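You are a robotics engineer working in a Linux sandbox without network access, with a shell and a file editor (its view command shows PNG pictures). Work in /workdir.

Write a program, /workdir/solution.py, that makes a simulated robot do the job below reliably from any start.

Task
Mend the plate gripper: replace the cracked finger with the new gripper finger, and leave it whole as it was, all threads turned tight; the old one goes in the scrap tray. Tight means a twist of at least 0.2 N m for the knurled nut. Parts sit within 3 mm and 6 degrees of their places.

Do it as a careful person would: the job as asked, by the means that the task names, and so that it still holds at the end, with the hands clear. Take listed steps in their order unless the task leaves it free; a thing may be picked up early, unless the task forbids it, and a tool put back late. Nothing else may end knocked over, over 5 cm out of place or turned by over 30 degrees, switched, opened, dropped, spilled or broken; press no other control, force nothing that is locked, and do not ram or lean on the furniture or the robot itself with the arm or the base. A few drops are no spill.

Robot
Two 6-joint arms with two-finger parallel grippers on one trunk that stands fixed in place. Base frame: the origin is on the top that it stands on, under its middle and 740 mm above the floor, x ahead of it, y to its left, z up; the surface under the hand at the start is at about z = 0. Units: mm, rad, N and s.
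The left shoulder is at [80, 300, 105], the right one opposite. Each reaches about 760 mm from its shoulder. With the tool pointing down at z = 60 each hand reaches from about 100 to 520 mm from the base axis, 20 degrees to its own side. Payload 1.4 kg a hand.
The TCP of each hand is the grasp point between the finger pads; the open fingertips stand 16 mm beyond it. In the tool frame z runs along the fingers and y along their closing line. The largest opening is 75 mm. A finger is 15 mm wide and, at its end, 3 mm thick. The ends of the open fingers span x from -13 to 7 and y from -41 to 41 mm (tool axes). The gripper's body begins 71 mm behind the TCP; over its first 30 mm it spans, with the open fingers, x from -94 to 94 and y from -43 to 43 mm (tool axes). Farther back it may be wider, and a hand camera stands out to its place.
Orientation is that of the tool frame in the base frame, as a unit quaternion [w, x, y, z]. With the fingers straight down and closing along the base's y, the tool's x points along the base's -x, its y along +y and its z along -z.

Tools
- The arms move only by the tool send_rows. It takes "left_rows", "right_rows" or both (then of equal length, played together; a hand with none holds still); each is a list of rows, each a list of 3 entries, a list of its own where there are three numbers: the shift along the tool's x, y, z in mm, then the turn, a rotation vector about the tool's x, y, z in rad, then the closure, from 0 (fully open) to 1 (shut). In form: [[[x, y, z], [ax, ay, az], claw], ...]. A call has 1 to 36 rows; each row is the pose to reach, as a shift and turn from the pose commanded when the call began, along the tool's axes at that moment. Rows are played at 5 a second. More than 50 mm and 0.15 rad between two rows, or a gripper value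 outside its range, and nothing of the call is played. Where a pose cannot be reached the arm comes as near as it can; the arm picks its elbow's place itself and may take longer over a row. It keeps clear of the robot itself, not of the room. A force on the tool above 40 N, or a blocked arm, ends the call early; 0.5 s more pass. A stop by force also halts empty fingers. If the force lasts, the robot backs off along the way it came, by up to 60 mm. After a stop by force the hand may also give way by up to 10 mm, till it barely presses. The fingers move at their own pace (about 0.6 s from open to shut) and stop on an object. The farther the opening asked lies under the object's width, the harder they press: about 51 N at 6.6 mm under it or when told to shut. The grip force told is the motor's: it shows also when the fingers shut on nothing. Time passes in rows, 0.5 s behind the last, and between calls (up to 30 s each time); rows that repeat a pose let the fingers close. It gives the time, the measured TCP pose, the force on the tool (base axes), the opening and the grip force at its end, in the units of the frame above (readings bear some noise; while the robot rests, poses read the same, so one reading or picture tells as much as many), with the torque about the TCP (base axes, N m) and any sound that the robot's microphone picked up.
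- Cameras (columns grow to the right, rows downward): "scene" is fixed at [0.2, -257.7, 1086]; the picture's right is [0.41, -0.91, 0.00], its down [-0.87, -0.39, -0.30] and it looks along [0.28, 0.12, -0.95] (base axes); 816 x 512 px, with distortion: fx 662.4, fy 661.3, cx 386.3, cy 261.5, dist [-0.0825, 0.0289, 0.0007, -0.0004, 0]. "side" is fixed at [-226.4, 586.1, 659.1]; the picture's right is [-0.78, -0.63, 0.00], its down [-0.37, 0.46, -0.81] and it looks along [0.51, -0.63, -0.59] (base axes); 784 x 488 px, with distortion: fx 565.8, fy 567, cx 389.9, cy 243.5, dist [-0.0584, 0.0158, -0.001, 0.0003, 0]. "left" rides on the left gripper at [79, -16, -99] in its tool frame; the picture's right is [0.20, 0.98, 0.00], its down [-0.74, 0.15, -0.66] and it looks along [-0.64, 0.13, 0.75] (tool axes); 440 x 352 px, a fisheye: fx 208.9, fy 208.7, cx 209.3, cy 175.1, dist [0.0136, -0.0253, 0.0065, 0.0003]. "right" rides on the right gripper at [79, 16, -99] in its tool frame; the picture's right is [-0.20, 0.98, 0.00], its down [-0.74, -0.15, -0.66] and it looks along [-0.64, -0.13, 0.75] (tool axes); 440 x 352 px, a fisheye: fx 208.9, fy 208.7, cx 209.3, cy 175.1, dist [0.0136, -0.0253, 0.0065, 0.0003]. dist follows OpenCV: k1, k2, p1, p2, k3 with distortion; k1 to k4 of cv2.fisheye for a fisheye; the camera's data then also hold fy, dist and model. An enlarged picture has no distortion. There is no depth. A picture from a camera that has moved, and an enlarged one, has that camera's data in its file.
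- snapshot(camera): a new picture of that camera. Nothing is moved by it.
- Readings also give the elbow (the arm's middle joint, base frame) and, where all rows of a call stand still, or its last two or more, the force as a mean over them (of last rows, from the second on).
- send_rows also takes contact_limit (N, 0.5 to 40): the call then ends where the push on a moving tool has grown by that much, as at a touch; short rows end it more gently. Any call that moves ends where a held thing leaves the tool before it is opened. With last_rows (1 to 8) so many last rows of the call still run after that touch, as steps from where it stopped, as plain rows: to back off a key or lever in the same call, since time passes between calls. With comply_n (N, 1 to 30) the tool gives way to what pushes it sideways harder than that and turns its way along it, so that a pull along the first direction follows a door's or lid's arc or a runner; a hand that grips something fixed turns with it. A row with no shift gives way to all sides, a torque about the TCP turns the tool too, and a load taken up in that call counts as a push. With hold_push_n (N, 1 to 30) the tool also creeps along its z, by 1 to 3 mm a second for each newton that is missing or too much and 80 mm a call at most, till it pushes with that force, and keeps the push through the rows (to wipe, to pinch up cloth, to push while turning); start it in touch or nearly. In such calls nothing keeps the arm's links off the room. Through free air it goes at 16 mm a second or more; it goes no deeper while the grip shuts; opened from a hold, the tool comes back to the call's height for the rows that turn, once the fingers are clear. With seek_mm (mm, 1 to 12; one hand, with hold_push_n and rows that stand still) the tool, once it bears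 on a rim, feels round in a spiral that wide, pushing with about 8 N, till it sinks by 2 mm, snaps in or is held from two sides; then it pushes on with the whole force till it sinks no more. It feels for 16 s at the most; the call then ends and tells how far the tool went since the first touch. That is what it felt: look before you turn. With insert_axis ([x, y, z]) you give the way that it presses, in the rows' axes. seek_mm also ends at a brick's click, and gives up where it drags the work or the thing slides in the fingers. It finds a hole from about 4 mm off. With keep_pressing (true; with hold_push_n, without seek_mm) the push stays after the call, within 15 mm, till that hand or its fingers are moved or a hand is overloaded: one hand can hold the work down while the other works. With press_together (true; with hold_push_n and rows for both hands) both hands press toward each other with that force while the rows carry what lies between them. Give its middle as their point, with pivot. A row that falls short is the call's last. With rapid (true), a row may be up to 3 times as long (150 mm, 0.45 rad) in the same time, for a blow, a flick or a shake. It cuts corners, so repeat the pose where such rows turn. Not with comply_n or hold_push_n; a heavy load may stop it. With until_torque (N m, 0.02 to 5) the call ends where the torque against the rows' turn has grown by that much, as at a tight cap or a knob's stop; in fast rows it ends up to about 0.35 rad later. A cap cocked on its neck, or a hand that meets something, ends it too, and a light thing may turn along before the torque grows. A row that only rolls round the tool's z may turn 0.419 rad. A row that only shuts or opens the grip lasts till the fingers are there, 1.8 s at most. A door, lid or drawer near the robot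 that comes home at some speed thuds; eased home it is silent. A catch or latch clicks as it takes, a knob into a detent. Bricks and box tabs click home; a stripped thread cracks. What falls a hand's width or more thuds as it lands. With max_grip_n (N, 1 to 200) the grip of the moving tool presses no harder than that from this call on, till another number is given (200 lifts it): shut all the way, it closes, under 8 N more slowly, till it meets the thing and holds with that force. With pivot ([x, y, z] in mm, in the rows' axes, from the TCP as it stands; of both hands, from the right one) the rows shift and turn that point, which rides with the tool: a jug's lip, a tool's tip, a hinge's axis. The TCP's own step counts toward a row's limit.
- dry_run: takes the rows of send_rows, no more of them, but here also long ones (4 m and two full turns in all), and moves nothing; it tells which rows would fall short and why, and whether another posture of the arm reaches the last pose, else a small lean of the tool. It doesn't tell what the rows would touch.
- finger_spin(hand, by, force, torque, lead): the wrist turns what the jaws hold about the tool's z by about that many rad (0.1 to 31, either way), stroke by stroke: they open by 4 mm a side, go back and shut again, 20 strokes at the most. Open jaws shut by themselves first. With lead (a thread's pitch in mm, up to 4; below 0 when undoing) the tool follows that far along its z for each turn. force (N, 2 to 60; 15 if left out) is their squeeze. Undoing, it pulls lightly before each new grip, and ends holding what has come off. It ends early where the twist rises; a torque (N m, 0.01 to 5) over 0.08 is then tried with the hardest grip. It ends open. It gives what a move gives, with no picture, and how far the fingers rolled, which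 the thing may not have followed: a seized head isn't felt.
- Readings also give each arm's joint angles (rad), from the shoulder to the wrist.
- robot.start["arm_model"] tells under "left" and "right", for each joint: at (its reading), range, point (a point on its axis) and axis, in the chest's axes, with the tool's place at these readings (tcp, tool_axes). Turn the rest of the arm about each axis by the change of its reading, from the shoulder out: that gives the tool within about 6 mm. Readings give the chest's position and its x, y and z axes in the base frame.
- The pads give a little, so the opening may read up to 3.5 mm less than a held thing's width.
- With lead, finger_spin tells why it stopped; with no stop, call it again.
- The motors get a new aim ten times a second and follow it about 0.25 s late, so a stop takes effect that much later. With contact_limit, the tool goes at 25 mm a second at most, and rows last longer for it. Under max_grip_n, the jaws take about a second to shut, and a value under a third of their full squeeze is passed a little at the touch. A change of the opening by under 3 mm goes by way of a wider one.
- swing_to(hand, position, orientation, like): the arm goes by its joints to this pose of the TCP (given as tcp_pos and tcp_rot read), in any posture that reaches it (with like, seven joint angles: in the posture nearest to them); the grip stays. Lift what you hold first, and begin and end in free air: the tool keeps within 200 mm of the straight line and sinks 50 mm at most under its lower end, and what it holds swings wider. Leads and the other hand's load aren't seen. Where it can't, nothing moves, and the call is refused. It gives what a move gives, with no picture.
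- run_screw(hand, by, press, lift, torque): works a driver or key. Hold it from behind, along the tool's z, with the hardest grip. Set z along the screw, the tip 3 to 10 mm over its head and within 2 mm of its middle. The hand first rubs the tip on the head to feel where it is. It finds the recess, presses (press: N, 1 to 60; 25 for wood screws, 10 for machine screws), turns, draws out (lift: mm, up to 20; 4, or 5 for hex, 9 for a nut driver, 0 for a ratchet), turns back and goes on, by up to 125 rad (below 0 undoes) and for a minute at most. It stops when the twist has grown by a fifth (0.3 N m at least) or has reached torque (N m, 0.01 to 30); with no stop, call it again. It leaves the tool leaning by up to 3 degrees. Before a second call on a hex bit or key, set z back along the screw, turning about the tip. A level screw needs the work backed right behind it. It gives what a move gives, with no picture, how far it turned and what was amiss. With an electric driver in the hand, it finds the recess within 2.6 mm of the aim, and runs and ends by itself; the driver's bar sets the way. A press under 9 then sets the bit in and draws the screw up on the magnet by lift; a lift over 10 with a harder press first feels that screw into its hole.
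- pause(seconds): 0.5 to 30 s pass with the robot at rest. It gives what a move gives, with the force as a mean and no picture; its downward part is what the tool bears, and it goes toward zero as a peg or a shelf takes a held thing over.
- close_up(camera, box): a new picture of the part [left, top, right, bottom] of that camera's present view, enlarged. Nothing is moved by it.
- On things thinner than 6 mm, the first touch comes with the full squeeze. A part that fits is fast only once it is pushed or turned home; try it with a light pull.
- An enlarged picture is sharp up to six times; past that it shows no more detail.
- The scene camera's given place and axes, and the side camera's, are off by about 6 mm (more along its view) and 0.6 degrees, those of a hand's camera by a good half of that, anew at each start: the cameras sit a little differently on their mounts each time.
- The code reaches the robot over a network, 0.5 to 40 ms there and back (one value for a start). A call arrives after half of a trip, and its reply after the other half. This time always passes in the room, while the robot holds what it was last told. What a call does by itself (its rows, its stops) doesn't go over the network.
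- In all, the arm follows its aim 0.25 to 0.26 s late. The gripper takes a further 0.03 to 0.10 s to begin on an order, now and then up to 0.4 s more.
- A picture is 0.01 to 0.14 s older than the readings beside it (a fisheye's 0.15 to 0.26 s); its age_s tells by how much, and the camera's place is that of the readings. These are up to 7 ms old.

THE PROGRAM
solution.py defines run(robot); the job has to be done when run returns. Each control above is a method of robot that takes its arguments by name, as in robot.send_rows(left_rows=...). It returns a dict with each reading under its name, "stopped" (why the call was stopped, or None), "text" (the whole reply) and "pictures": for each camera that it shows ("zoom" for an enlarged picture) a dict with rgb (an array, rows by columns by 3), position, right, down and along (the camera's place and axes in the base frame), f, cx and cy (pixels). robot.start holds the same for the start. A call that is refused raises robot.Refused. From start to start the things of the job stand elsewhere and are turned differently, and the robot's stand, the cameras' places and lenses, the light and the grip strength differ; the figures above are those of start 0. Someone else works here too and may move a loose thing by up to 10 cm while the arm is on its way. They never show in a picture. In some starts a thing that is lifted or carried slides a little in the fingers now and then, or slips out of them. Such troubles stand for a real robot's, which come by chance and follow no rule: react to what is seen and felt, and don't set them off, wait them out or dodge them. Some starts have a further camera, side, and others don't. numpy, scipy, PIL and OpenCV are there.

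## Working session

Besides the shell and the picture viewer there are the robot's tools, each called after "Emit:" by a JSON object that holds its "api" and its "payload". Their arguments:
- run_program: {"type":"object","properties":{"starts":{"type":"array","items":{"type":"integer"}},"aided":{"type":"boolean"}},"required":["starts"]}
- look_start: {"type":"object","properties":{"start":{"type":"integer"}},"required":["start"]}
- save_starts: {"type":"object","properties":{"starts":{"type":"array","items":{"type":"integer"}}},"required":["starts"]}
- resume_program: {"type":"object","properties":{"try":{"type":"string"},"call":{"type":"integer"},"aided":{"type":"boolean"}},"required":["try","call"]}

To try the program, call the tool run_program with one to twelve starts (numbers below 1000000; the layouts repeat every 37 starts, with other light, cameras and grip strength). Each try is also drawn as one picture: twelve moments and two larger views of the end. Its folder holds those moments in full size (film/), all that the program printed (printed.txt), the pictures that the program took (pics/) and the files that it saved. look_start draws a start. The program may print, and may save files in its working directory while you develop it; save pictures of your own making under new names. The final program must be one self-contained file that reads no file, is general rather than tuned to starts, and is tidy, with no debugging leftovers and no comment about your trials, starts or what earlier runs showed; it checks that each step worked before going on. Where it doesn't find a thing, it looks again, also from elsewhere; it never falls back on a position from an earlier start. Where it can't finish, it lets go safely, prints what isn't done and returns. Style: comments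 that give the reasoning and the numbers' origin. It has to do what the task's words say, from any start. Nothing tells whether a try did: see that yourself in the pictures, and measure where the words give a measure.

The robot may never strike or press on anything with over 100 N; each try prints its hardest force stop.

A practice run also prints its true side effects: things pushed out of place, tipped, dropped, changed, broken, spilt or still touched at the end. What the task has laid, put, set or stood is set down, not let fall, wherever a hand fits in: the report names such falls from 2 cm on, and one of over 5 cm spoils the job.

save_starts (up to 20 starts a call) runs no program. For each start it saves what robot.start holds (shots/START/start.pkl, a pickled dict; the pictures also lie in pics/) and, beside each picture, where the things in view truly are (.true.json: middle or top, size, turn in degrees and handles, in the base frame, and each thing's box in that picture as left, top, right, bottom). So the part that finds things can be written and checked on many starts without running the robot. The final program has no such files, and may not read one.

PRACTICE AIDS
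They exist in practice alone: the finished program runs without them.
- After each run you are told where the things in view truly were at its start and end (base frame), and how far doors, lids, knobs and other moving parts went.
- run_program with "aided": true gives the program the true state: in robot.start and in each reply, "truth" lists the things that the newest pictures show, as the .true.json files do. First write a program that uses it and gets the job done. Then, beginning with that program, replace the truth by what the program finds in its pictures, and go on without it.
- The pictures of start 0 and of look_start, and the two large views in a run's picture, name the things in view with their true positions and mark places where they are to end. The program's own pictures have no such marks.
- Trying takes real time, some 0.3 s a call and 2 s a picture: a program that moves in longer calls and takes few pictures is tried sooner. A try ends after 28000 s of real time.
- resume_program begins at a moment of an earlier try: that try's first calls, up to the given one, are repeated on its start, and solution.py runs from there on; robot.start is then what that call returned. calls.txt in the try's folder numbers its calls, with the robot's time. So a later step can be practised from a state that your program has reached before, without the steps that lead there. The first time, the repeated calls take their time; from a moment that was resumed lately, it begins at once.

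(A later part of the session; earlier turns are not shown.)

```bash
cd /workdir && wc -l src/*.py && cat src/a_geom.py src/b_vision.py
```

```text
   95 src/a_geom.py
  260 src/b_vision.py
  145 src/c_models.py
  222 src/d_arm.py
  318 src/e_eyes.py
  178 src/f_plan.py
  112 src/g_hands.py
  131 src/h_nut.py
  126 src/i_job.py
 1587 total
from itertools import islice

import cv2
import numpy as np
from scipy.optimize import least_squares, linprog
from scipy.spatial import ConvexHull
from scipy.spatial.transform import Rotation

inv = np.linalg.inv
norm = np.linalg.norm


class Trouble(Exception):
    """A step that could not be done; the text says which."""


class Lost(Exception):
    """A thing, the argument, is not where it was thought to be; with None, something was in the way."""


# ---------------------------------------------------------------- geometry
# A pose is a 4 x 4 matrix; lengths are in mm and angles in rad.

def turn(vector):
    return Rotation.from_rotvec(vector).as_matrix()


def pose(position=(0, 0, 0), rotation=np.eye(3)):
    T = np.eye(4)
    T[:3, :3], T[:3, 3] = rotation, position
    return T


def flat(x, y, z, yaw=0.0):
    """The pose of a thing that lies level."""
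    return pose((x, y, z), turn([0, 0, yaw]))


def nudge(step):
    """The pose of a shift and a rotation vector, given as six numbers."""
    return pose(step[:3], turn(step[3:]))


def twist(T):
    """The inverse of nudge."""
    return np.r_[T[:3, 3], Rotation.from_matrix(T[:3, :3]).as_rotvec()]


def gap(A, B):
    """Shift and turn from pose A to pose B, in base axes."""
    return twist(pose(B[:3, 3] - A[:3, 3], B[:3, :3] @ A[:3, :3].T))


def moved(T, step):
    """The inverse of gap."""
    return pose(T[:3, 3] + step[:3], turn(step[3:]) @ T[:3, :3])


def adjoint(T):
    """Turns a small motion in a pose's own axes into one in the outer axes, about their origin."""
    A = np.kron(np.eye(2), T[:3, :3])
    A[:3, 3:] = np.cross(T[:3, 3], T[:3, :3].T).T
    return A


def raised(T, height):
    return pose((0, 0, height)) @ T


def apply(T, points):
    return np.asarray(points, float) @ T[:3, :3].T + T[:3, 3]


def unit(v):
    return v / (norm(v, axis=-1, keepdims=True) + 1e-12)


def wrapped(angle):
    return (angle + np.pi) % (2 * np.pi) - np.pi


def heading(T):
    return np.arctan2(T[1, 0], T[0, 0])


def tilt(T):
    """The angle between a pose's z axis and the vertical."""
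    return np.arccos(min(1.0, abs(T[2, 2])))


def downward(position, yaw=0.0, pitch=0.0):
    """A tool that points down, with its camera looking towards yaw. With pitch the
    fingertips lean that way too, about the line along which the jaws close."""
    return pose(position, turn([0, 0, yaw]) @ turn([0, np.pi - pitch, 0]))


# ---------------------------------------------------------------- edge fitting

class View:
    """A picture, scaled down to a focal length of f at most, with its lens and the pose that
    the robot gives for its camera."""

    def __init__(self, picture, f=np.inf):
        self.f = min(f, picture["f"])
        scale = self.f / picture["f"]
        self.rgb = cv2.resize(picture["rgb"], None, fx=scale, fy=scale, interpolation=cv2.INTER_AREA)
        cx, cy = (np.array([picture["cx"], picture["cy"]]) + 0.5) * scale - 0.5
        self.K = np.array([[self.f, 0, cx], [0, picture.get("fy", picture["f"]) * scale, cy], [0, 0, 1]])
        self.model = picture.get("model")
        self.dist = np.array(picture.get("dist", np.zeros(5)), float)
        axes = np.array([picture["right"], picture["down"], picture["along"]]).T
        self.pose = pose(picture["position"], Rotation.from_matrix(axes).as_matrix())
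        self.slopes = {}

    def pixels(self, P):
        """Where points given in camera axes appear."""
        if self.model == "fisheye":
            r = np.hypot(P[..., 0], P[..., 1]) + 1e-9
            angle = np.arctan2(r, P[..., 2])
            bent = angle * np.polyval(np.r_[self.dist[::-1], 1], angle ** 2)
            x, y = P[..., 0] * bent / r, P[..., 1] * bent / r
        else:
            depth = np.maximum(P[..., 2], 1e-3)
            x, y = P[..., 0] / depth, P[..., 1] / depth
            k1, k2, p1, p2, k3 = self.dist
            r2 = x * x + y * y
            gain = np.polyval([k3, k2, k1, 1], r2)
            x, y = (x * gain + 2 * p1 * x * y + p2 * (r2 + 2 * x * x),
                    y * gain + 2 * p2 * x * y + p1 * (r2 + 2 * y * y))
        return np.stack([x, y], -1) * np.diag(self.K)[:2] + self.K[:2, 2]

    def rays(self, uv):
        undo = cv2.fisheye.undistortPoints if self.model == "fisheye" else cv2.undistortPoints
        xy = undo(np.asarray(uv, float).reshape(-1, 1, 2), self.K, self.dist).reshape(-1, 2)
        return unit(np.c_[xy, np.ones(len(xy))])

    def shows(self, uv, margin=3):
        h, w = self.rgb.shape[:2]
        off = np.abs(uv - [(w - 1) / 2, (h - 1) / 2])
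        ok = (off < [w / 2 - margin, h / 2 - margin]).all(-1)
        if self.model == "fisheye":  # its picture is a disc as wide as the frame
            ok &= norm(off, axis=-1) < w / 2 - 4 - margin
        return ok

    def slope(self, blur):
        """Colour gradients relative to the local brightness, so that shade matters little.
        A step of s in log colour gives a peak of about s."""
        if blur not in self.slopes:
            rgb = self.rgb.astype(np.float32)
            level = cv2.GaussianBlur(rgb, (0, 0), 2.5 * blur) + DARK_LEVEL
            soft = cv2.GaussianBlur(rgb, (0, 0), blur)
            self.slopes[blur] = [cv2.Sobel(soft, cv2.CV_32F, *way) * (2.5 * blur / 8) / level
                                 for way in ((1, 0), (0, 1))]
        return self.slopes[blur]


class Shape:
    """A rigid thing made of convex solids (corner points, colours), with points along its edges.
    A glossy one mirrors what is around it, so its edges may show as steps of any colour."""

    def __init__(self, solids, spacing=3.0, glossy=False):
        self.glossy = glossy
        self.planes, self.balls, points, ways = [], [], [], []
        self.colours = np.array([colours for _, colours in solids], float)
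        self.corners = np.vstack([corners for corners, _ in solids])
        for corners, _ in solids:
            hull = ConvexHull(corners)
            faces = hull.equations
            self.planes.append(faces[np.unique(faces.round(4) + 0.0, axis=0, return_index=True)[1]])
            self.balls.append(((corners.max(0) + corners.min(0)) / 2, norm(np.ptp(corners, axis=0)) / 2))
            for face, neighbours in enumerate(hull.neighbors):
                for k, other in enumerate(neighbours):
                    a, b = corners[np.delete(hull.simplices[face], k)]
                    if other > face and faces[face, :3] @ faces[other, :3] < 0.9999 and norm(b - a) > 0.3:
                        n = max(1, round(norm(b - a) / spacing))
                        points += [a + (b - a) * (i + 0.5) / n for i in range(n)]
                        ways += [unit(b - a)] * n
        self.points, self.ways = np.array(points), np.array(ways)
        self.middle = (self.corners.max(0) + self.corners.min(0)) / 2

    def room(self, points, far):
        """How near the nearest of some points comes, up to far; a little too near at corners."""
        for planes, (centre, radius) in zip(self.planes, self.balls):
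            near = points[((points - centre) ** 2).sum(1) < max(radius + far, 0) ** 2]
            if len(near):
                far = min(far, (near @ planes[:, :3].T + planes[:, 3]).max(1).min())
        return far


def cast(things, rays, up):
    """Depth and colour that rays from the camera meet among (shape, pose in camera) pairs."""
    depth = np.full(len(rays), np.inf)
    colour = np.tile(np.array(TABLE, float), (len(rays), 1))
    for shape, T in things:
        origin, ways, top = inv(T)[:3, 3], rays @ T[:3, :3], up @ T[:3, :3]
        for planes, (centre, radius), colours in zip(shape.planes, shape.balls, shape.colours):
            along = ways @ (centre - origin)
            near = np.flatnonzero(((centre - origin) @ (centre - origin) - along ** 2 < radius ** 2)
                                  & (along - radius < depth))
            if not len(near):
                continue
            facing = ways[near] @ planes[:, :3].T
            facing[np.abs(facing) < 1e-9] = 1e-9
            reach = -(planes[:, :3] @ origin + planes[:, 3]) / facing
            entries = np.where(facing < 0, reach, -np.inf)
            entry, leave = entries.max(1), np.where(facing > 0, reach, np.inf).min(1)
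            hit = (0 < entry) & (entry < np.minimum(leave, depth[near]))
            depth[near[hit]] = entry[hit]
            sideways = planes[entries[hit].argmax(1), :3] @ top < 0.6
            colour[near[hit]] = colours[sideways.astype(int)]
    return depth, colour


class Outline:
    """The edge points of a shape that a view should show, with the colour step across each."""

    def __init__(self, view, shape, T, others, up):
        self.view, self.glossy = view, shape.glossy
        P = apply(T, shape.points)
        seen = np.flatnonzero(view.shows(view.pixels(P)) & (P[:, 2] > 10))
        P, ways = P[seen], shape.ways[seen] @ T[:3, :3].T
        distance, rays = norm(P, axis=1), unit(P)
        across = np.cross(rays, ways)
        end_on = norm(across, axis=1) < 0.25
        across = unit(across)

        def sides(which, angle):
            offset = angle * across[which]
            depth, colour = cast([(shape, T)] + others,
                                 unit(np.vstack([rays[which] - offset, rays[which] + offset])), up)
            return depth.reshape(2, -1), np.log(colour + DARK_LEVEL).reshape(2, -1, 3)

        depth, colour = sides(slice(None), 0.05 / distance[:, None])
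        step = colour[1] - colour[0]
        keep = np.flatnonzero((np.abs(depth.min(0) - distance) < 1) & (norm(step, axis=1) > 0.25) & ~end_on)
        # A face under 1.5 px wide blurs into the next one and would shift the edge.
        keep = keep[np.abs(sides(keep, 1.5 / view.f)[1] - colour[:, keep]).sum((0, 2)) < 0.4]
        self.points = shape.points[seen[keep]]
        self.step, self.size = unit(step[keep]), norm(step[keep], axis=1)
        uv = view.pixels(P[keep])
        normals = unit(view.pixels(P[keep] + 0.1 * ways[keep]) - uv)[:, ::-1] * [-1, 1]
        side = ((view.pixels(P[keep] + 0.1 * across[keep]) - uv) * normals).sum(1)
        self.normals = normals * np.sign(side)[:, None]

    def strength(self, uv, blur, which=slice(None)):
        """How well the picture shows each point's step at its row of pixels uv."""
        uv, normals = uv.astype(np.float32), self.normals[which]
        gx, gy = [cv2.remap(g, uv[..., 0], uv[..., 1], cv2.INTER_LINEAR) for g in self.view.slope(blur)]
        nx, ny = normals[:, :1, None], normals[:, 1:, None]
        across, along = gx * nx + gy * ny, gy * nx - gx * ny
        if self.glossy:
            return norm(across, axis=-1) - norm(along, axis=-1)
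        step = self.step[which, None]
        return (across * step).sum(-1) - 0.5 * np.abs((along * step).sum(-1))

    def some(self, most):
        return np.linspace(0, len(self.points) - 1, min(len(self.points), most)).astype(int)

    def score(self, uv, blur, which):
        """The mean strength for each column of uv, capped so that no single edge decides."""
        return np.clip(self.strength(uv, blur, which), -0.15, 0.4).mean(0)

    def match(self, T, reach, blur):
        """Looks for each step within reach pixels across its edge; keeps places and weights."""
        uv = self.view.pixels(apply(T, self.points))
        offsets = np.arange(-reach - 1, reach + 1.01, 0.5)
        s = self.strength(uv[:, None] + offsets[None, :, None] * self.normals[:, None], blur)
        mid = s[:, 1:-1]
        peak = (mid >= s[:, :-2]) & (mid > s[:, 2:]) & (mid > 0.06)
        worth = peak * np.minimum(mid / self.size[:, None], 0.6) * np.exp(-0.5 * (offsets[1:-1] / reach) ** 2)
        best, row = worth.argmax(1) + 1, np.arange(len(s))
        a, b, c = s[row, best - 1], s[row, best], s[row, best + 1]
        offset = offsets[best] + 0.5 * np.clip(0.5 * (a - c) / np.minimum(a - 2 * b + c, -1e-6), -1, 1)
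        self.found = uv + offset[:, None] * self.normals
        self.weight = (worth.max(1) > 0) * np.clip(b / 0.25, 0, 1)

    def misfit(self, T):
        return ((self.view.pixels(apply(T, self.points)) - self.found) * self.normals).sum(1)


def lattice(reach, step):
    steps = np.arange(-(reach // step), reach // step + 1) * step
    return np.stack(np.meshgrid(steps, steps), -1).reshape(-1, 2)


def slide(outline, T, angle, rolls=(0,), scales=(1,)):
    """For a camera that is turned by up to that angle: the pose whose outline fits best."""
    view = outline.view
    blur = 2.0 if angle * view.f < 45 else 3.0
    which, shifts = outline.some(300), lattice(angle * view.f, blur)
    centre = apply(T, outline.points).mean(0)
    best = -np.inf
    for roll in rolls:
        for scale in scales:
            trial = pose(centre * scale, turn(unit(centre) * roll)) @ pose(-centre) @ T
            score = outline.score(view.pixels(apply(trial, outline.points[which]))[:, None] + shifts, blur, which)
            if score.max() > best:
                best, chosen, shift = score.max(), trial, shifts[score.argmax()]
    a, b = view.rays([view.pixels(centre), view.pixels(centre) + shift])
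    return pose(rotation=turn(np.cross(a, b))) @ chosen


def sweep(outline, T, level, reach, blur=3.0):
    """For a thing that lies up to reach mm aside on a level (two axes): the best score and pose."""
    which = outline.some(120)
    shifts = lattice(reach, blur * norm(T[:3, 3]) / outline.view.f) @ level
    score = outline.score(outline.view.pixels(apply(T, outline.points[which])[:, None] + shifts), blur, which)
    return score.max(), pose(shifts[score.argmax()]) @ T


class Fit:
    """The pose of a shape in a camera, fitted to the edges in one or more of its views.

    T is the first guess and prior the pose that is expected, within spread (three shifts and
    three turns, in the axes of frame). others are the things around it and up is the vertical.
    All are in camera axes. share tells how much of the outline was found, info how firmly the
    edges fix the pose.
    """

    def __init__(self, views, shape, T, prior, spread, frame, others, up):
        self.share, self.count, self.info = 0.0, 0, np.zeros((6, 6))
        scaled = adjoint(inv(frame) @ prior) / np.array(spread)[:, None]
        firmness = scaled.T @ scaled
        for reach in (8, 8, 5, 3, 2):
            self.outlines = [o for o in (Outline(v, shape, T, others, up) for v in views) if len(o.points) > 5]
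            if not self.outlines:
                break
            for outline in self.outlines:
                outline.match(T, reach, max(0.8, reach / 4))
            scale = max(0.35, reach / 4)
            found = np.concatenate([o.weight for o in self.outlines])
            for _ in range(4):
                r = self.misfit(T)
                J = np.stack([(self.misfit(T @ nudge(1e-4 * e)) - r) / 1e-4 for e in np.eye(6)], 1)
                # Far matches count little, and neighbours on one edge share about two thirds of their error.
                weight = 0.3 * found / (1 + (r / scale) ** 2) ** 2 / scale ** 2
                self.info = J.T @ (J * weight[:, None])
                pull = J.T @ (weight * r) + firmness @ twist(inv(prior) @ T)
                T = T @ nudge(-np.linalg.solve(self.info + firmness, pull))
            self.good = (found > 0) & (np.abs(self.misfit(T)) < 1)
            self.share, self.count = self.good.mean(), self.good.sum()
        self.T = T

    def misfit(self, T):
        return np.concatenate([o.misfit(T) for o in self.outlines])



def best_fit(view, shape, guesses, frame, reach, spread, others, up, prior=None):
    """Tries each guess up to reach mm aside along the x and y of frame, and fits the best few."""
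    outlines = [(Outline(view, shape, T, others, up), T) for T in guesses]
    trials = [sweep(outline, T, frame[:3, :2].T, reach) for outline, T in outlines if len(outline.points) > 15]
    starts = [T for _, T in sorted(trials, key=lambda trial: -trial[0])[:4]] + [prior] * (prior is not None)
    fits = [Fit([view], shape, T, T if prior is None else prior, spread, frame, others, up) for T in starts]
    return max(fits, key=lambda fit: fit.count * fit.share, default=None)
```

```bash
cd /workdir && cat src/c_models.py src/d_arm.py
```

```text
# ---------------------------------------------------------------- the things
# Sizes were measured by fitting these solids to pictures taken from all round; they hold to
# about 0.2 mm. Colours (top, side) are rough: only the way in which they change at an edge counts.

TABLE = (120, 142, 165)
STEEL = ((205, 198, 182), (140, 134, 120))
PLATE = ((140, 135, 120), (105, 100, 90))
RED = ((205, 62, 52), (140, 35, 28))
BLACK = ((30, 29, 27), (26, 25, 23))
KNOB = ((62, 60, 56), (38, 36, 34))
CASTING = ((68, 65, 60), (48, 46, 42))
RAIL = ((170, 165, 155), (80, 76, 70))
WHITE = ((248, 243, 230), (150, 146, 135))
YELLOW = ((225, 165, 30), (200, 145, 25))
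BLUE = ((60, 115, 195), (35, 80, 160))
BROWN = ((165, 100, 68), (115, 65, 42))
PAPER = (235, 225, 200)
GRIPPER = ((42, 41, 40), (42, 41, 40))
DARK_LEVEL = 40  # added before ratios are taken, so that grain in dark parts doesn't count

SPAN = 116.0  # between the two studs
PIN = -22.0   # the locating pin, from its stud
FINGER_SEAT, CLAMP_SEAT, NUT_SEAT = 36.6, 47.3, 57.0  # heights of the parts' undersides
FINGER_THICK, CLAMP_THICK, NUT_HEIGHT = 10.7, 9.7, 17.4
STUD_TOP, PIN_TOP = 70.0, 56.0
TRAY_FLOOR, REST_TOP = 4.0, 17.0
NUT_GRIP = 18.5


def prism(outline, z0, z1):
    return np.array([[x, y, z] for z in (z0, z1) for x, y in outline], float)


def box(x0, x1, y0, y1, z0, z1):
    return prism([(x0, y0), (x1, y0), (x1, y1), (x0, y1)], z0, z1)


def lathe(x, y, *rings, sides=16):
    """A round solid about (x, y), from (radius, height) pairs."""
    return np.array([[x + r * np.cos(a), y + r * np.sin(a), z] for r, z in rings
                     for a in np.arange(sides) * 2 * np.pi / sides])


def hole(x, radius, z, colour):
    """A hole is drawn as a dark spot."""
    return lathe(x, 0, (radius, z - 0.02), (radius, z + 0.02)), (colour, colour)


def rounded(x0, x1, y0, y1, z0, z1, r):
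    """A box whose upright and upper edges are rounded."""
    centres = [(x1 - r, y1 - r), (x0 + r, y1 - r), (x0 + r, y0 + r), (x1 - r, y0 + r)]
    rings = [(r, z0)] + [(r * np.cos(e), z1 - r + r * np.sin(e)) for e in np.arange(4) * np.pi / 6]
    return np.array([[x + out * np.cos(a), y + out * np.sin(a), z] for out, z in rings
                     for k, (x, y) in enumerate(centres) for a in (2 * k + np.arange(3)) * np.pi / 4])


# Each loose part has its origin in its underside, on the stud's axis, and x away from the finger's tip.

def finger_solids(body, pad):
    return [(prism([(11.4, -12.2), (11.4, 12.2), (-30, 12.2), (-40.2, 7.05), (-32.7, -11.95)], 0, FINGER_THICK), body),
            (prism([(-32.7, -11.95), (-40.2, 7.05), (-135, 7.05), (-135, -1.95), (-120, -8.9)], 0, FINGER_THICK), body),
            (box(-132, -98.1, 7.05, 10.9, 1.8, 9.4), pad)] + [
        hole(x, 3.6, z, (45, 38, 34)) for x in (0, PIN) for z in (0, FINGER_THICK)]


def clamp_solids():
    return [(box(-32.7, 10.7, -12.6, 12.6, 0, CLAMP_THICK), RED),
            hole(0, 3.8, CLAMP_THICK, (70, 18, 15)), hole(PIN, 3.8, CLAMP_THICK, (70, 18, 15))]


def nut_solids():
    return [(lathe(0, 0, (12.9, 4.3), (12.9, 16.6), (12.2, NUT_HEIGHT), sides=24), KNOB),
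            (lathe(0, 0, (8, 0), (8, 4.3)), KNOB), hole(0, 3.2, NUT_HEIGHT, (18, 17, 16))]


def lifted(solids, height):
    return [(corners + [0, 0, height], colours) for corners, colours in solids]


def unit_solids():
    """The plate gripper without its nuts and what comes off. Its origin is on the table, under the stud of the
    side to be mended; x points to the motor and y to the other stud."""
    def across(x0, x1, y, z0, z1):
        return box(x0, x1, y, SPAN - y, z0, z1)

    both = [(box(-33.7, 13.3, -13.65, 13.65, 27.5, FINGER_SEAT), BLACK),
            (lathe(-93.1, -21.95, (4, 6.8), (4, 7)), WHITE)]
    sound = lifted(finger_solids(WHITE, BLUE), FINGER_SEAT) + lifted(clamp_solids(), CLAMP_SEAT)
    pins = [(lathe(x, 0, (3, FINGER_SEAT), (3, top - 1.3), (1.8, top), sides=12), STEEL)
            for x, top in ((0, STUD_TOP), (PIN, PIN_TOP))]
    return both + pins + [(corners * [1, -1, 1] + [0, SPAN, 0], colours) for corners, colours in both + sound] + [
        (across(-123, 153.6, -31.8, 0, 6.8), PLATE), (across(-116.2, -103.95, -27.1, 6.8, 35.2), WHITE),
        (across(-23.2, 30.6, -20.95, 6.8, 19.1), CASTING), (across(-20.2, -13.1, -18.3, 19.1, 26), RAIL),
        (across(-0.05, 6.95, -18.3, 19.1, 26), RAIL), (rounded(30.8, 112.8, 14, SPAN - 14, 8.8, 62, 5.1), YELLOW),
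        (across(141.2, 150.3, 8.8, 6.8, 74.9), (PLATE[0], (80, 76, 68)))]


def rest_solids():
    return [(box(-75, 75, -30, 30, 0, 4.8), STEEL)] + [
        (box(x - 4, x + 4, -30, 30, 4.8, REST_TOP), STEEL) for x in (-47.5, 47.5)]


def tray_solids():
    """Its walls lean outward by 3 mm, and its corners are cut."""
    def ring(inset, z):
        corner = np.array([[95, 49], [89, 55]]) - inset * np.array([[1, 0.4], [0.4, 1]])
        return prism(np.vstack([corner, corner[::-1] * [-1, 1], -corner, corner[::-1] * [1, -1]]), z, z)[:8]

    rings = np.array([ring(0, 30), ring(3, 30), ring(3, 0), ring(6, 0)])
    return [(prism(rings[3, :, :2], 0, TRAY_FLOOR), RED)] + [(rings[:, [k - 1, k]].reshape(-1, 3), RED) for k in range(8)]


def leaflet_solids():
    """An A3 board that leans back on a stand; x points away from the reader."""
    board = [[x, y, z] for x, z in ((-94, 2), (-91, 0), (50, 267), (53, 265)) for y in (-210, 210)]
    stand = [[x, y, z] for x, z in ((-88, 0), (96, 0), (30, 215)) for y in (-150, 150)]
    return [(np.array(board, float), (PAPER, PAPER)), (np.array(stand, float), (TABLE, TABLE))]


def robot_solids():
    """The foot of the robot's post and the plates that its arms stand on, in the base frame."""
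    return [(lathe(0, 0, (42, 0), (42, 30)), PLATE), (lathe(0, 0, (25, 30), (25, 300)), GRIPPER)] + [
        solid for y in (-300, 300) for solid in ((box(25, 97, y - 100, y + 100, 0, 12), PLATE),
                                                 (lathe(60, y, (45, 0), (45, 150)), GRIPPER))]


def jaw_solids(opening):
    """The robot's own two jaws, in tool axes."""
    kink = [[7.85, -0.3, -13.4], [7.85, 6.85, -13.4], [-16.9, 0, -1], [-16.9, 4.85, -1]]
    tip = [[7.55, 0, 13.8], [7.55, 2.2, 13.8], [-3.5, 0, 14.25], [-3.5, 1.6, 14.25]]
    root = [[7.45, 1.75, -55], [7.45, 24.45, -55], [14.85, 1.75, -67], [14.85, 19.6, -67]]
    back = [[-65.5, y, z] for y in (3.1, 17.6) for z in (-57, -67)]
    return [((np.array(corners) + [0, opening / 2, 0]) * [1, side, 1], GRIPPER)
            for side in (1, -1) for corners in (tip + kink, kink + root + back)]


PALM = [(box(-75, 20, -50, 50, -100, -69), GRIPPER)]


def body_solids(eye):
    """The gripper's body as the task gives it, and its camera, at eye, on a stalk."""
    camera = np.vstack([box(-17, 17, -17, 17, -17, 17) + eye, [[0, 0, -190]]])
    return [(box(-94, 22, -50, 50, -190, -71), GRIPPER), (camera, GRIPPER)]


# ---------------------------------------------------------------- an arm

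# How far each joint stays behind its aim on account of friction, going up and going down (rad).
# These are means over long free moves; each arm refines them as it goes.
FRICTION = np.array([[0.006, 0.020, 0.013, 0.014, 0.016, 0.014],
                     [-0.006, -0.021, -0.021, -0.014, -0.015, -0.013]])
JOINTS = [0, 1, 3, 4, 5, 6]  # the third of the seven readings is no joint on this arm
LEVER = np.array([1, 1, 1, 150, 150, 150])  # weighs a turn as the shift that it makes 150 mm away
ROW = np.array([42, 0.135])  # a row may be 50 mm and 0.15 rad long


class Arm:
    """Moves one hand to true poses, although its joints rub and its readings are off.

    Friction: every joint is aimed beyond its goal by as much as it stays behind.
    Readings: the true pose is that of the joints plus an offset each, on a base that is
    shifted a little. A Kalman filter learns these twelve numbers from the hand's camera.
    """

    def __init__(self, robot, side):
        self.robot, self.side = robot, side
        model, chest = robot.start["arm_model"][side], np.array(robot.start["chest position"])
        self.zero = np.array(model["at"])[JOINTS]
        self.points = np.array(model["point"])[JOINTS] + chest
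        self.axes = unit(np.array(model["axis"])[JOINTS])
        self.zero_tool = pose(model["tcp"] + chest, Rotation.from_matrix(np.array(model["tool_axes"]).T).as_matrix())
        self.base = self.points[0] * [1, 1, 0]
        # Room at the stops for the friction's lead; the elbow is straight at 0.24 and is kept bent.
        self.low, self.high = np.array(model["range"])[JOINTS].T + [[0.035], [-0.035]]
        self.low[2] = 0.55
        self.friction = FRICTION.copy()
        self.error = np.zeros(12)
        self.doubt = np.diag(np.r_[[0.04] * 6, 12, 12, 2, 0.005, 0.005, 0.015] ** 2)
        self.claw, self.load, self.calibrated = 0.0, None, False
        self.read(robot.start)
        self.aim = None  # the joint angles of the commanded pose
        self.lens = View(robot.start["pictures"][side])
        self.eye = inv(self.read_tool) @ self.lens.pose  # the camera's pose in tool axes
        self.body = Shape(body_solids(self.eye[:3, 3]), 12).points
        self.jaw = Shape(jaw_solids(0)[:2], 5).points

    # -- kinematics

    def links(self, q):
        """The tool's pose at joint angles q, with a point on each joint's axis and the axes."""
        T, points, axes = np.eye(4), [], []
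        for point, axis, angle in zip(self.points, self.axes, q - self.zero):
            points.append(apply(T, point))
            axes.append(T[:3, :3] @ axis)
            R = cv2.Rodrigues(axis * angle)[0]
            T = T @ pose(point - R @ point, R)
        return T @ self.zero_tool, np.array(points), np.array(axes)

    def jacobian(self, q):
        T, points, axes = self.links(q)
        return np.c_[np.cross(axes, T[:3, 3] - points), axes].T

    def tool(self, q=None):
        """The true pose of the tool, at the present readings or at q."""
        return nudge(self.error[6:]) @ self.links((self.q if q is None else q) + self.error[:6])[0]

    def camera(self):
        return self.tool() @ self.eye

    def height(self):
        return self.tool()[2, 3]

    def bearing(self, point):
        return np.arctan2(point[1] - self.base[1], point[0] - self.base[0])

    def distance(self, point):
        return norm((point - self.base)[:2])

    def solids(self):
        """A rough hull of the arm as it stands, to tell what it hides."""
        T, points, _ = self.links(self.q)
        cube = box(-45, 45, -45, 45, -45, 45)
        return [(np.vstack([a + cube, b + cube]), WHITE) for a, b in zip(points[1:], points[2:])] + [
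            (apply(T, corners), colours) for corners, colours in body_solids(self.eye[:3, 3]) + jaw_solids(self.opening)]

    def hull(self, opening):
        """Points on the edges of the hand, in tool axes."""
        jaw = self.jaw + [0, opening / 2, 0]
        return np.vstack([jaw, jaw * [1, -1, 1], self.body])

    def joints(self, T, near=None, lean=False):
        """Readings at which the tool truly has pose T, or None where there are none.
        With lean, the tool may tilt by up to half a radian where the reach needs it."""
        if near is None:  # the first joint sets the bearing, and the last one takes it out of the yaw
            bearing = self.bearing(T[:3, 3])
            near = np.r_[bearing, self.zero[1:5], wrapped(bearing - heading(T) + np.pi)]
        goal = inv(nudge(self.error[6:])) @ T
        weight = np.array([1, 1, 1, 3, 3, 150]) if lean else LEVER
        fit = least_squares(lambda q: weight * gap(goal, self.links(q + self.error[:6])[0]),
                            np.clip(near, self.low + 1e-6, self.high - 1e-6),
                            lambda q: weight[:, None] * self.jacobian(q + self.error[:6]),
                            bounds=(self.low, self.high), xtol=1e-4, ftol=1e-3, max_nfev=30)
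        return fit.x if norm(fit.fun) < (1.5 if lean else 0.3) else None

    def between(self, a, b, step):
        """Joint angles from a to b, in steps that move the hand by about that many mm."""
        n = int(norm(LEVER * (self.jacobian((a + b) / 2) @ (b - a))) / step) + 1
        return [a + (b - a) * (i + 1) / n for i in range(n)]

    def read(self, reply):
        """Takes in a reply. The joints read to 0.1 degree only; the tool's pose refines them."""
        side = self.side
        self.read_tool = pose(reply[side + "_tcp_pos"],
                              Rotation.from_quat(np.roll(reply[side + "_tcp_rot"], -1)).as_matrix())
        q = np.array(reply[side + "_joint angles"])[JOINTS]
        weight = 1 / np.array([0.12] * 3 + [0.001] * 3)
        A = np.vstack([weight[:, None] * self.jacobian(q), np.eye(6) / 0.0006])
        b = np.r_[weight * gap(self.links(q)[0], self.read_tool), np.zeros(6)]
        self.q = q + np.linalg.lstsq(A, b, rcond=None)[0]
        self.opening = reply[side + "_gripper_width"]
        self.torque = np.array(reply[side + "_torque"]) @ self.read_tool[:3, 2]  # about the tool's z

    def learn(self, tool, noise):
        """Takes in a true pose of the tool that was seen, with its covariance (base axes)."""
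        # The gears have about 0.2 degree of play, so a part of each offset is new every time.
        self.doubt[:6, :6] += np.eye(6) * 0.003 ** 2
        now = self.tool()
        H = np.c_[self.jacobian(self.q + self.error[:6]), np.eye(6)]
        H[:3, 9:] = np.cross(np.eye(3), now[:3, 3]).T
        gain = self.doubt @ H.T @ inv(H @ self.doubt @ H.T + noise)
        self.error += gain @ gap(now, tool)
        self.doubt -= gain @ H @ self.doubt

    # -- motion

    def anchor(self):
        """Rows count from the commanded pose, which no reading tells: this sets it to the present one."""
        self.aim = np.clip(self.q, self.low, self.high)
        T = self.links(self.aim)[0]
        self.read(self.robot.swing_to(hand=self.side, position=T[:3, 3].tolist(),
                                      orientation=np.roll(Rotation.from_matrix(T[:3, :3]).as_quat(), 1).tolist()))

    def send(self, aims, hold=1, **options):
        """Plays a list of joint aims as rows; gives the reason where they were stopped."""
        if self.aim is None:
            self.anchor()
        longest = ROW * (3 if options.get("rapid") else 1)
        poses, last = [], self.aim
        for aim in aims:
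            step = gap(self.links(last)[0], self.links(aim)[0])
            n = int(max([norm(step[:3]), norm(step[3:])] / longest)) + 1
            poses += [last + (aim - last) * (i + 1) / n for i in range(n)]
            last = aim
        poses += [last] * hold
        stopped = None
        while poses and not stopped:
            part, poses = poses[:36], poses[36:]
            back = inv(self.links(self.aim)[0])
            steps = [twist(back @ self.links(q)[0]) for q in part]
            rows = [[s[:3].tolist(), s[3:].tolist(), self.claw] for s in steps]
            reply = self.robot.send_rows(**{self.side + "_rows": rows}, **options)
            self.read(reply)
            self.aim = part[-1]
            stopped = reply["stopped"] or ("out of reach" if "out of reach" in reply["text"] else None)
        if stopped:
            self.anchor()
        if self.load and self.opening < self.held_width - 3.5:  # more than the pads give
            thing = self.load
            thing.T, thing.holder, self.load = thing.where(), None, None
            raise Lost(thing)
        return stopped

    def follow(self, path, hold=1, **options):
        """Goes through joint angles, each joint aimed ahead by its friction in the way that it goes."""
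        aims, last, self.way = [], self.q, np.zeros(6)
        for q in path:
            moving = np.abs(q - last) > 0.0004
            self.way = np.where(moving, np.sign(q - last), self.way)
            lead = np.select([self.way > 0, self.way < 0], self.friction, self.friction.mean(0))
            if not aims:  # take up the friction first, so that all joints set off together
                aims.append(last + lead)
            aims.append(q + lead)
            last = np.where(moving, q, last)
        return self.send(aims, hold, **options)

    def through(self, poses, lean=False):
        """Joint angles for poses that follow on from the present one."""
        path = [self.q]
        for T in poses:
            q = self.joints(T, path[-1], lean)
            path.append(self.joints(T, path[-1], True) if q is None else q)
            if path[-1] is None:
                raise Trouble("a place is out of the %s arm's reach" % self.side)
        return path[1:]

    def go(self, goal, speed=60, hold=1):
        """Goes along the straight line to a pose, at that many mm a second."""
        start = self.tool()
        step = gap(start, goal)
        n = int(max(norm(step[:3]) / (speed * 0.2), norm(step[3:]) / 0.11)) + 1
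        return self.follow(self.through([moved(start, step * (i + 1) / n) for i in range(n)]), hold)

    def settle(self, goal, tolerance=0.5, tries=4):
        """Brings the tool to rest on a pose nearby, in free air."""
        target = self.through([goal])
        for _ in range(tries):
            off = gap(self.tool(), goal)
            if norm(off[:3]) < tolerance and norm(off[3:]) < 0.015 * tolerance:
                break
            before = self.q
            if self.follow(target):
                break
            for j in np.flatnonzero(self.way):
                row, lag = int(self.way[j] < 0), self.aim[j] - self.q[j]
                if (self.q - before)[j] * self.way[j] > 0.001 or abs(lag) > abs(self.friction[row, j]):
                    self.friction[row, j] += 0.8 * (lag - self.friction[row, j])
            self.friction = np.clip(self.friction / FRICTION, 0.4, 1.6) * FRICTION

    def relax(self):
        """Stops pushing, so that the hand stays where it is when it lets go."""
        self.send([self.q], 0)

    def grip(self, opening):
        """Sets the jaws, with the arm at rest."""
        self.claw = float(np.clip(1 - opening / 75, 0, 1))
        self.send([], 3)
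```

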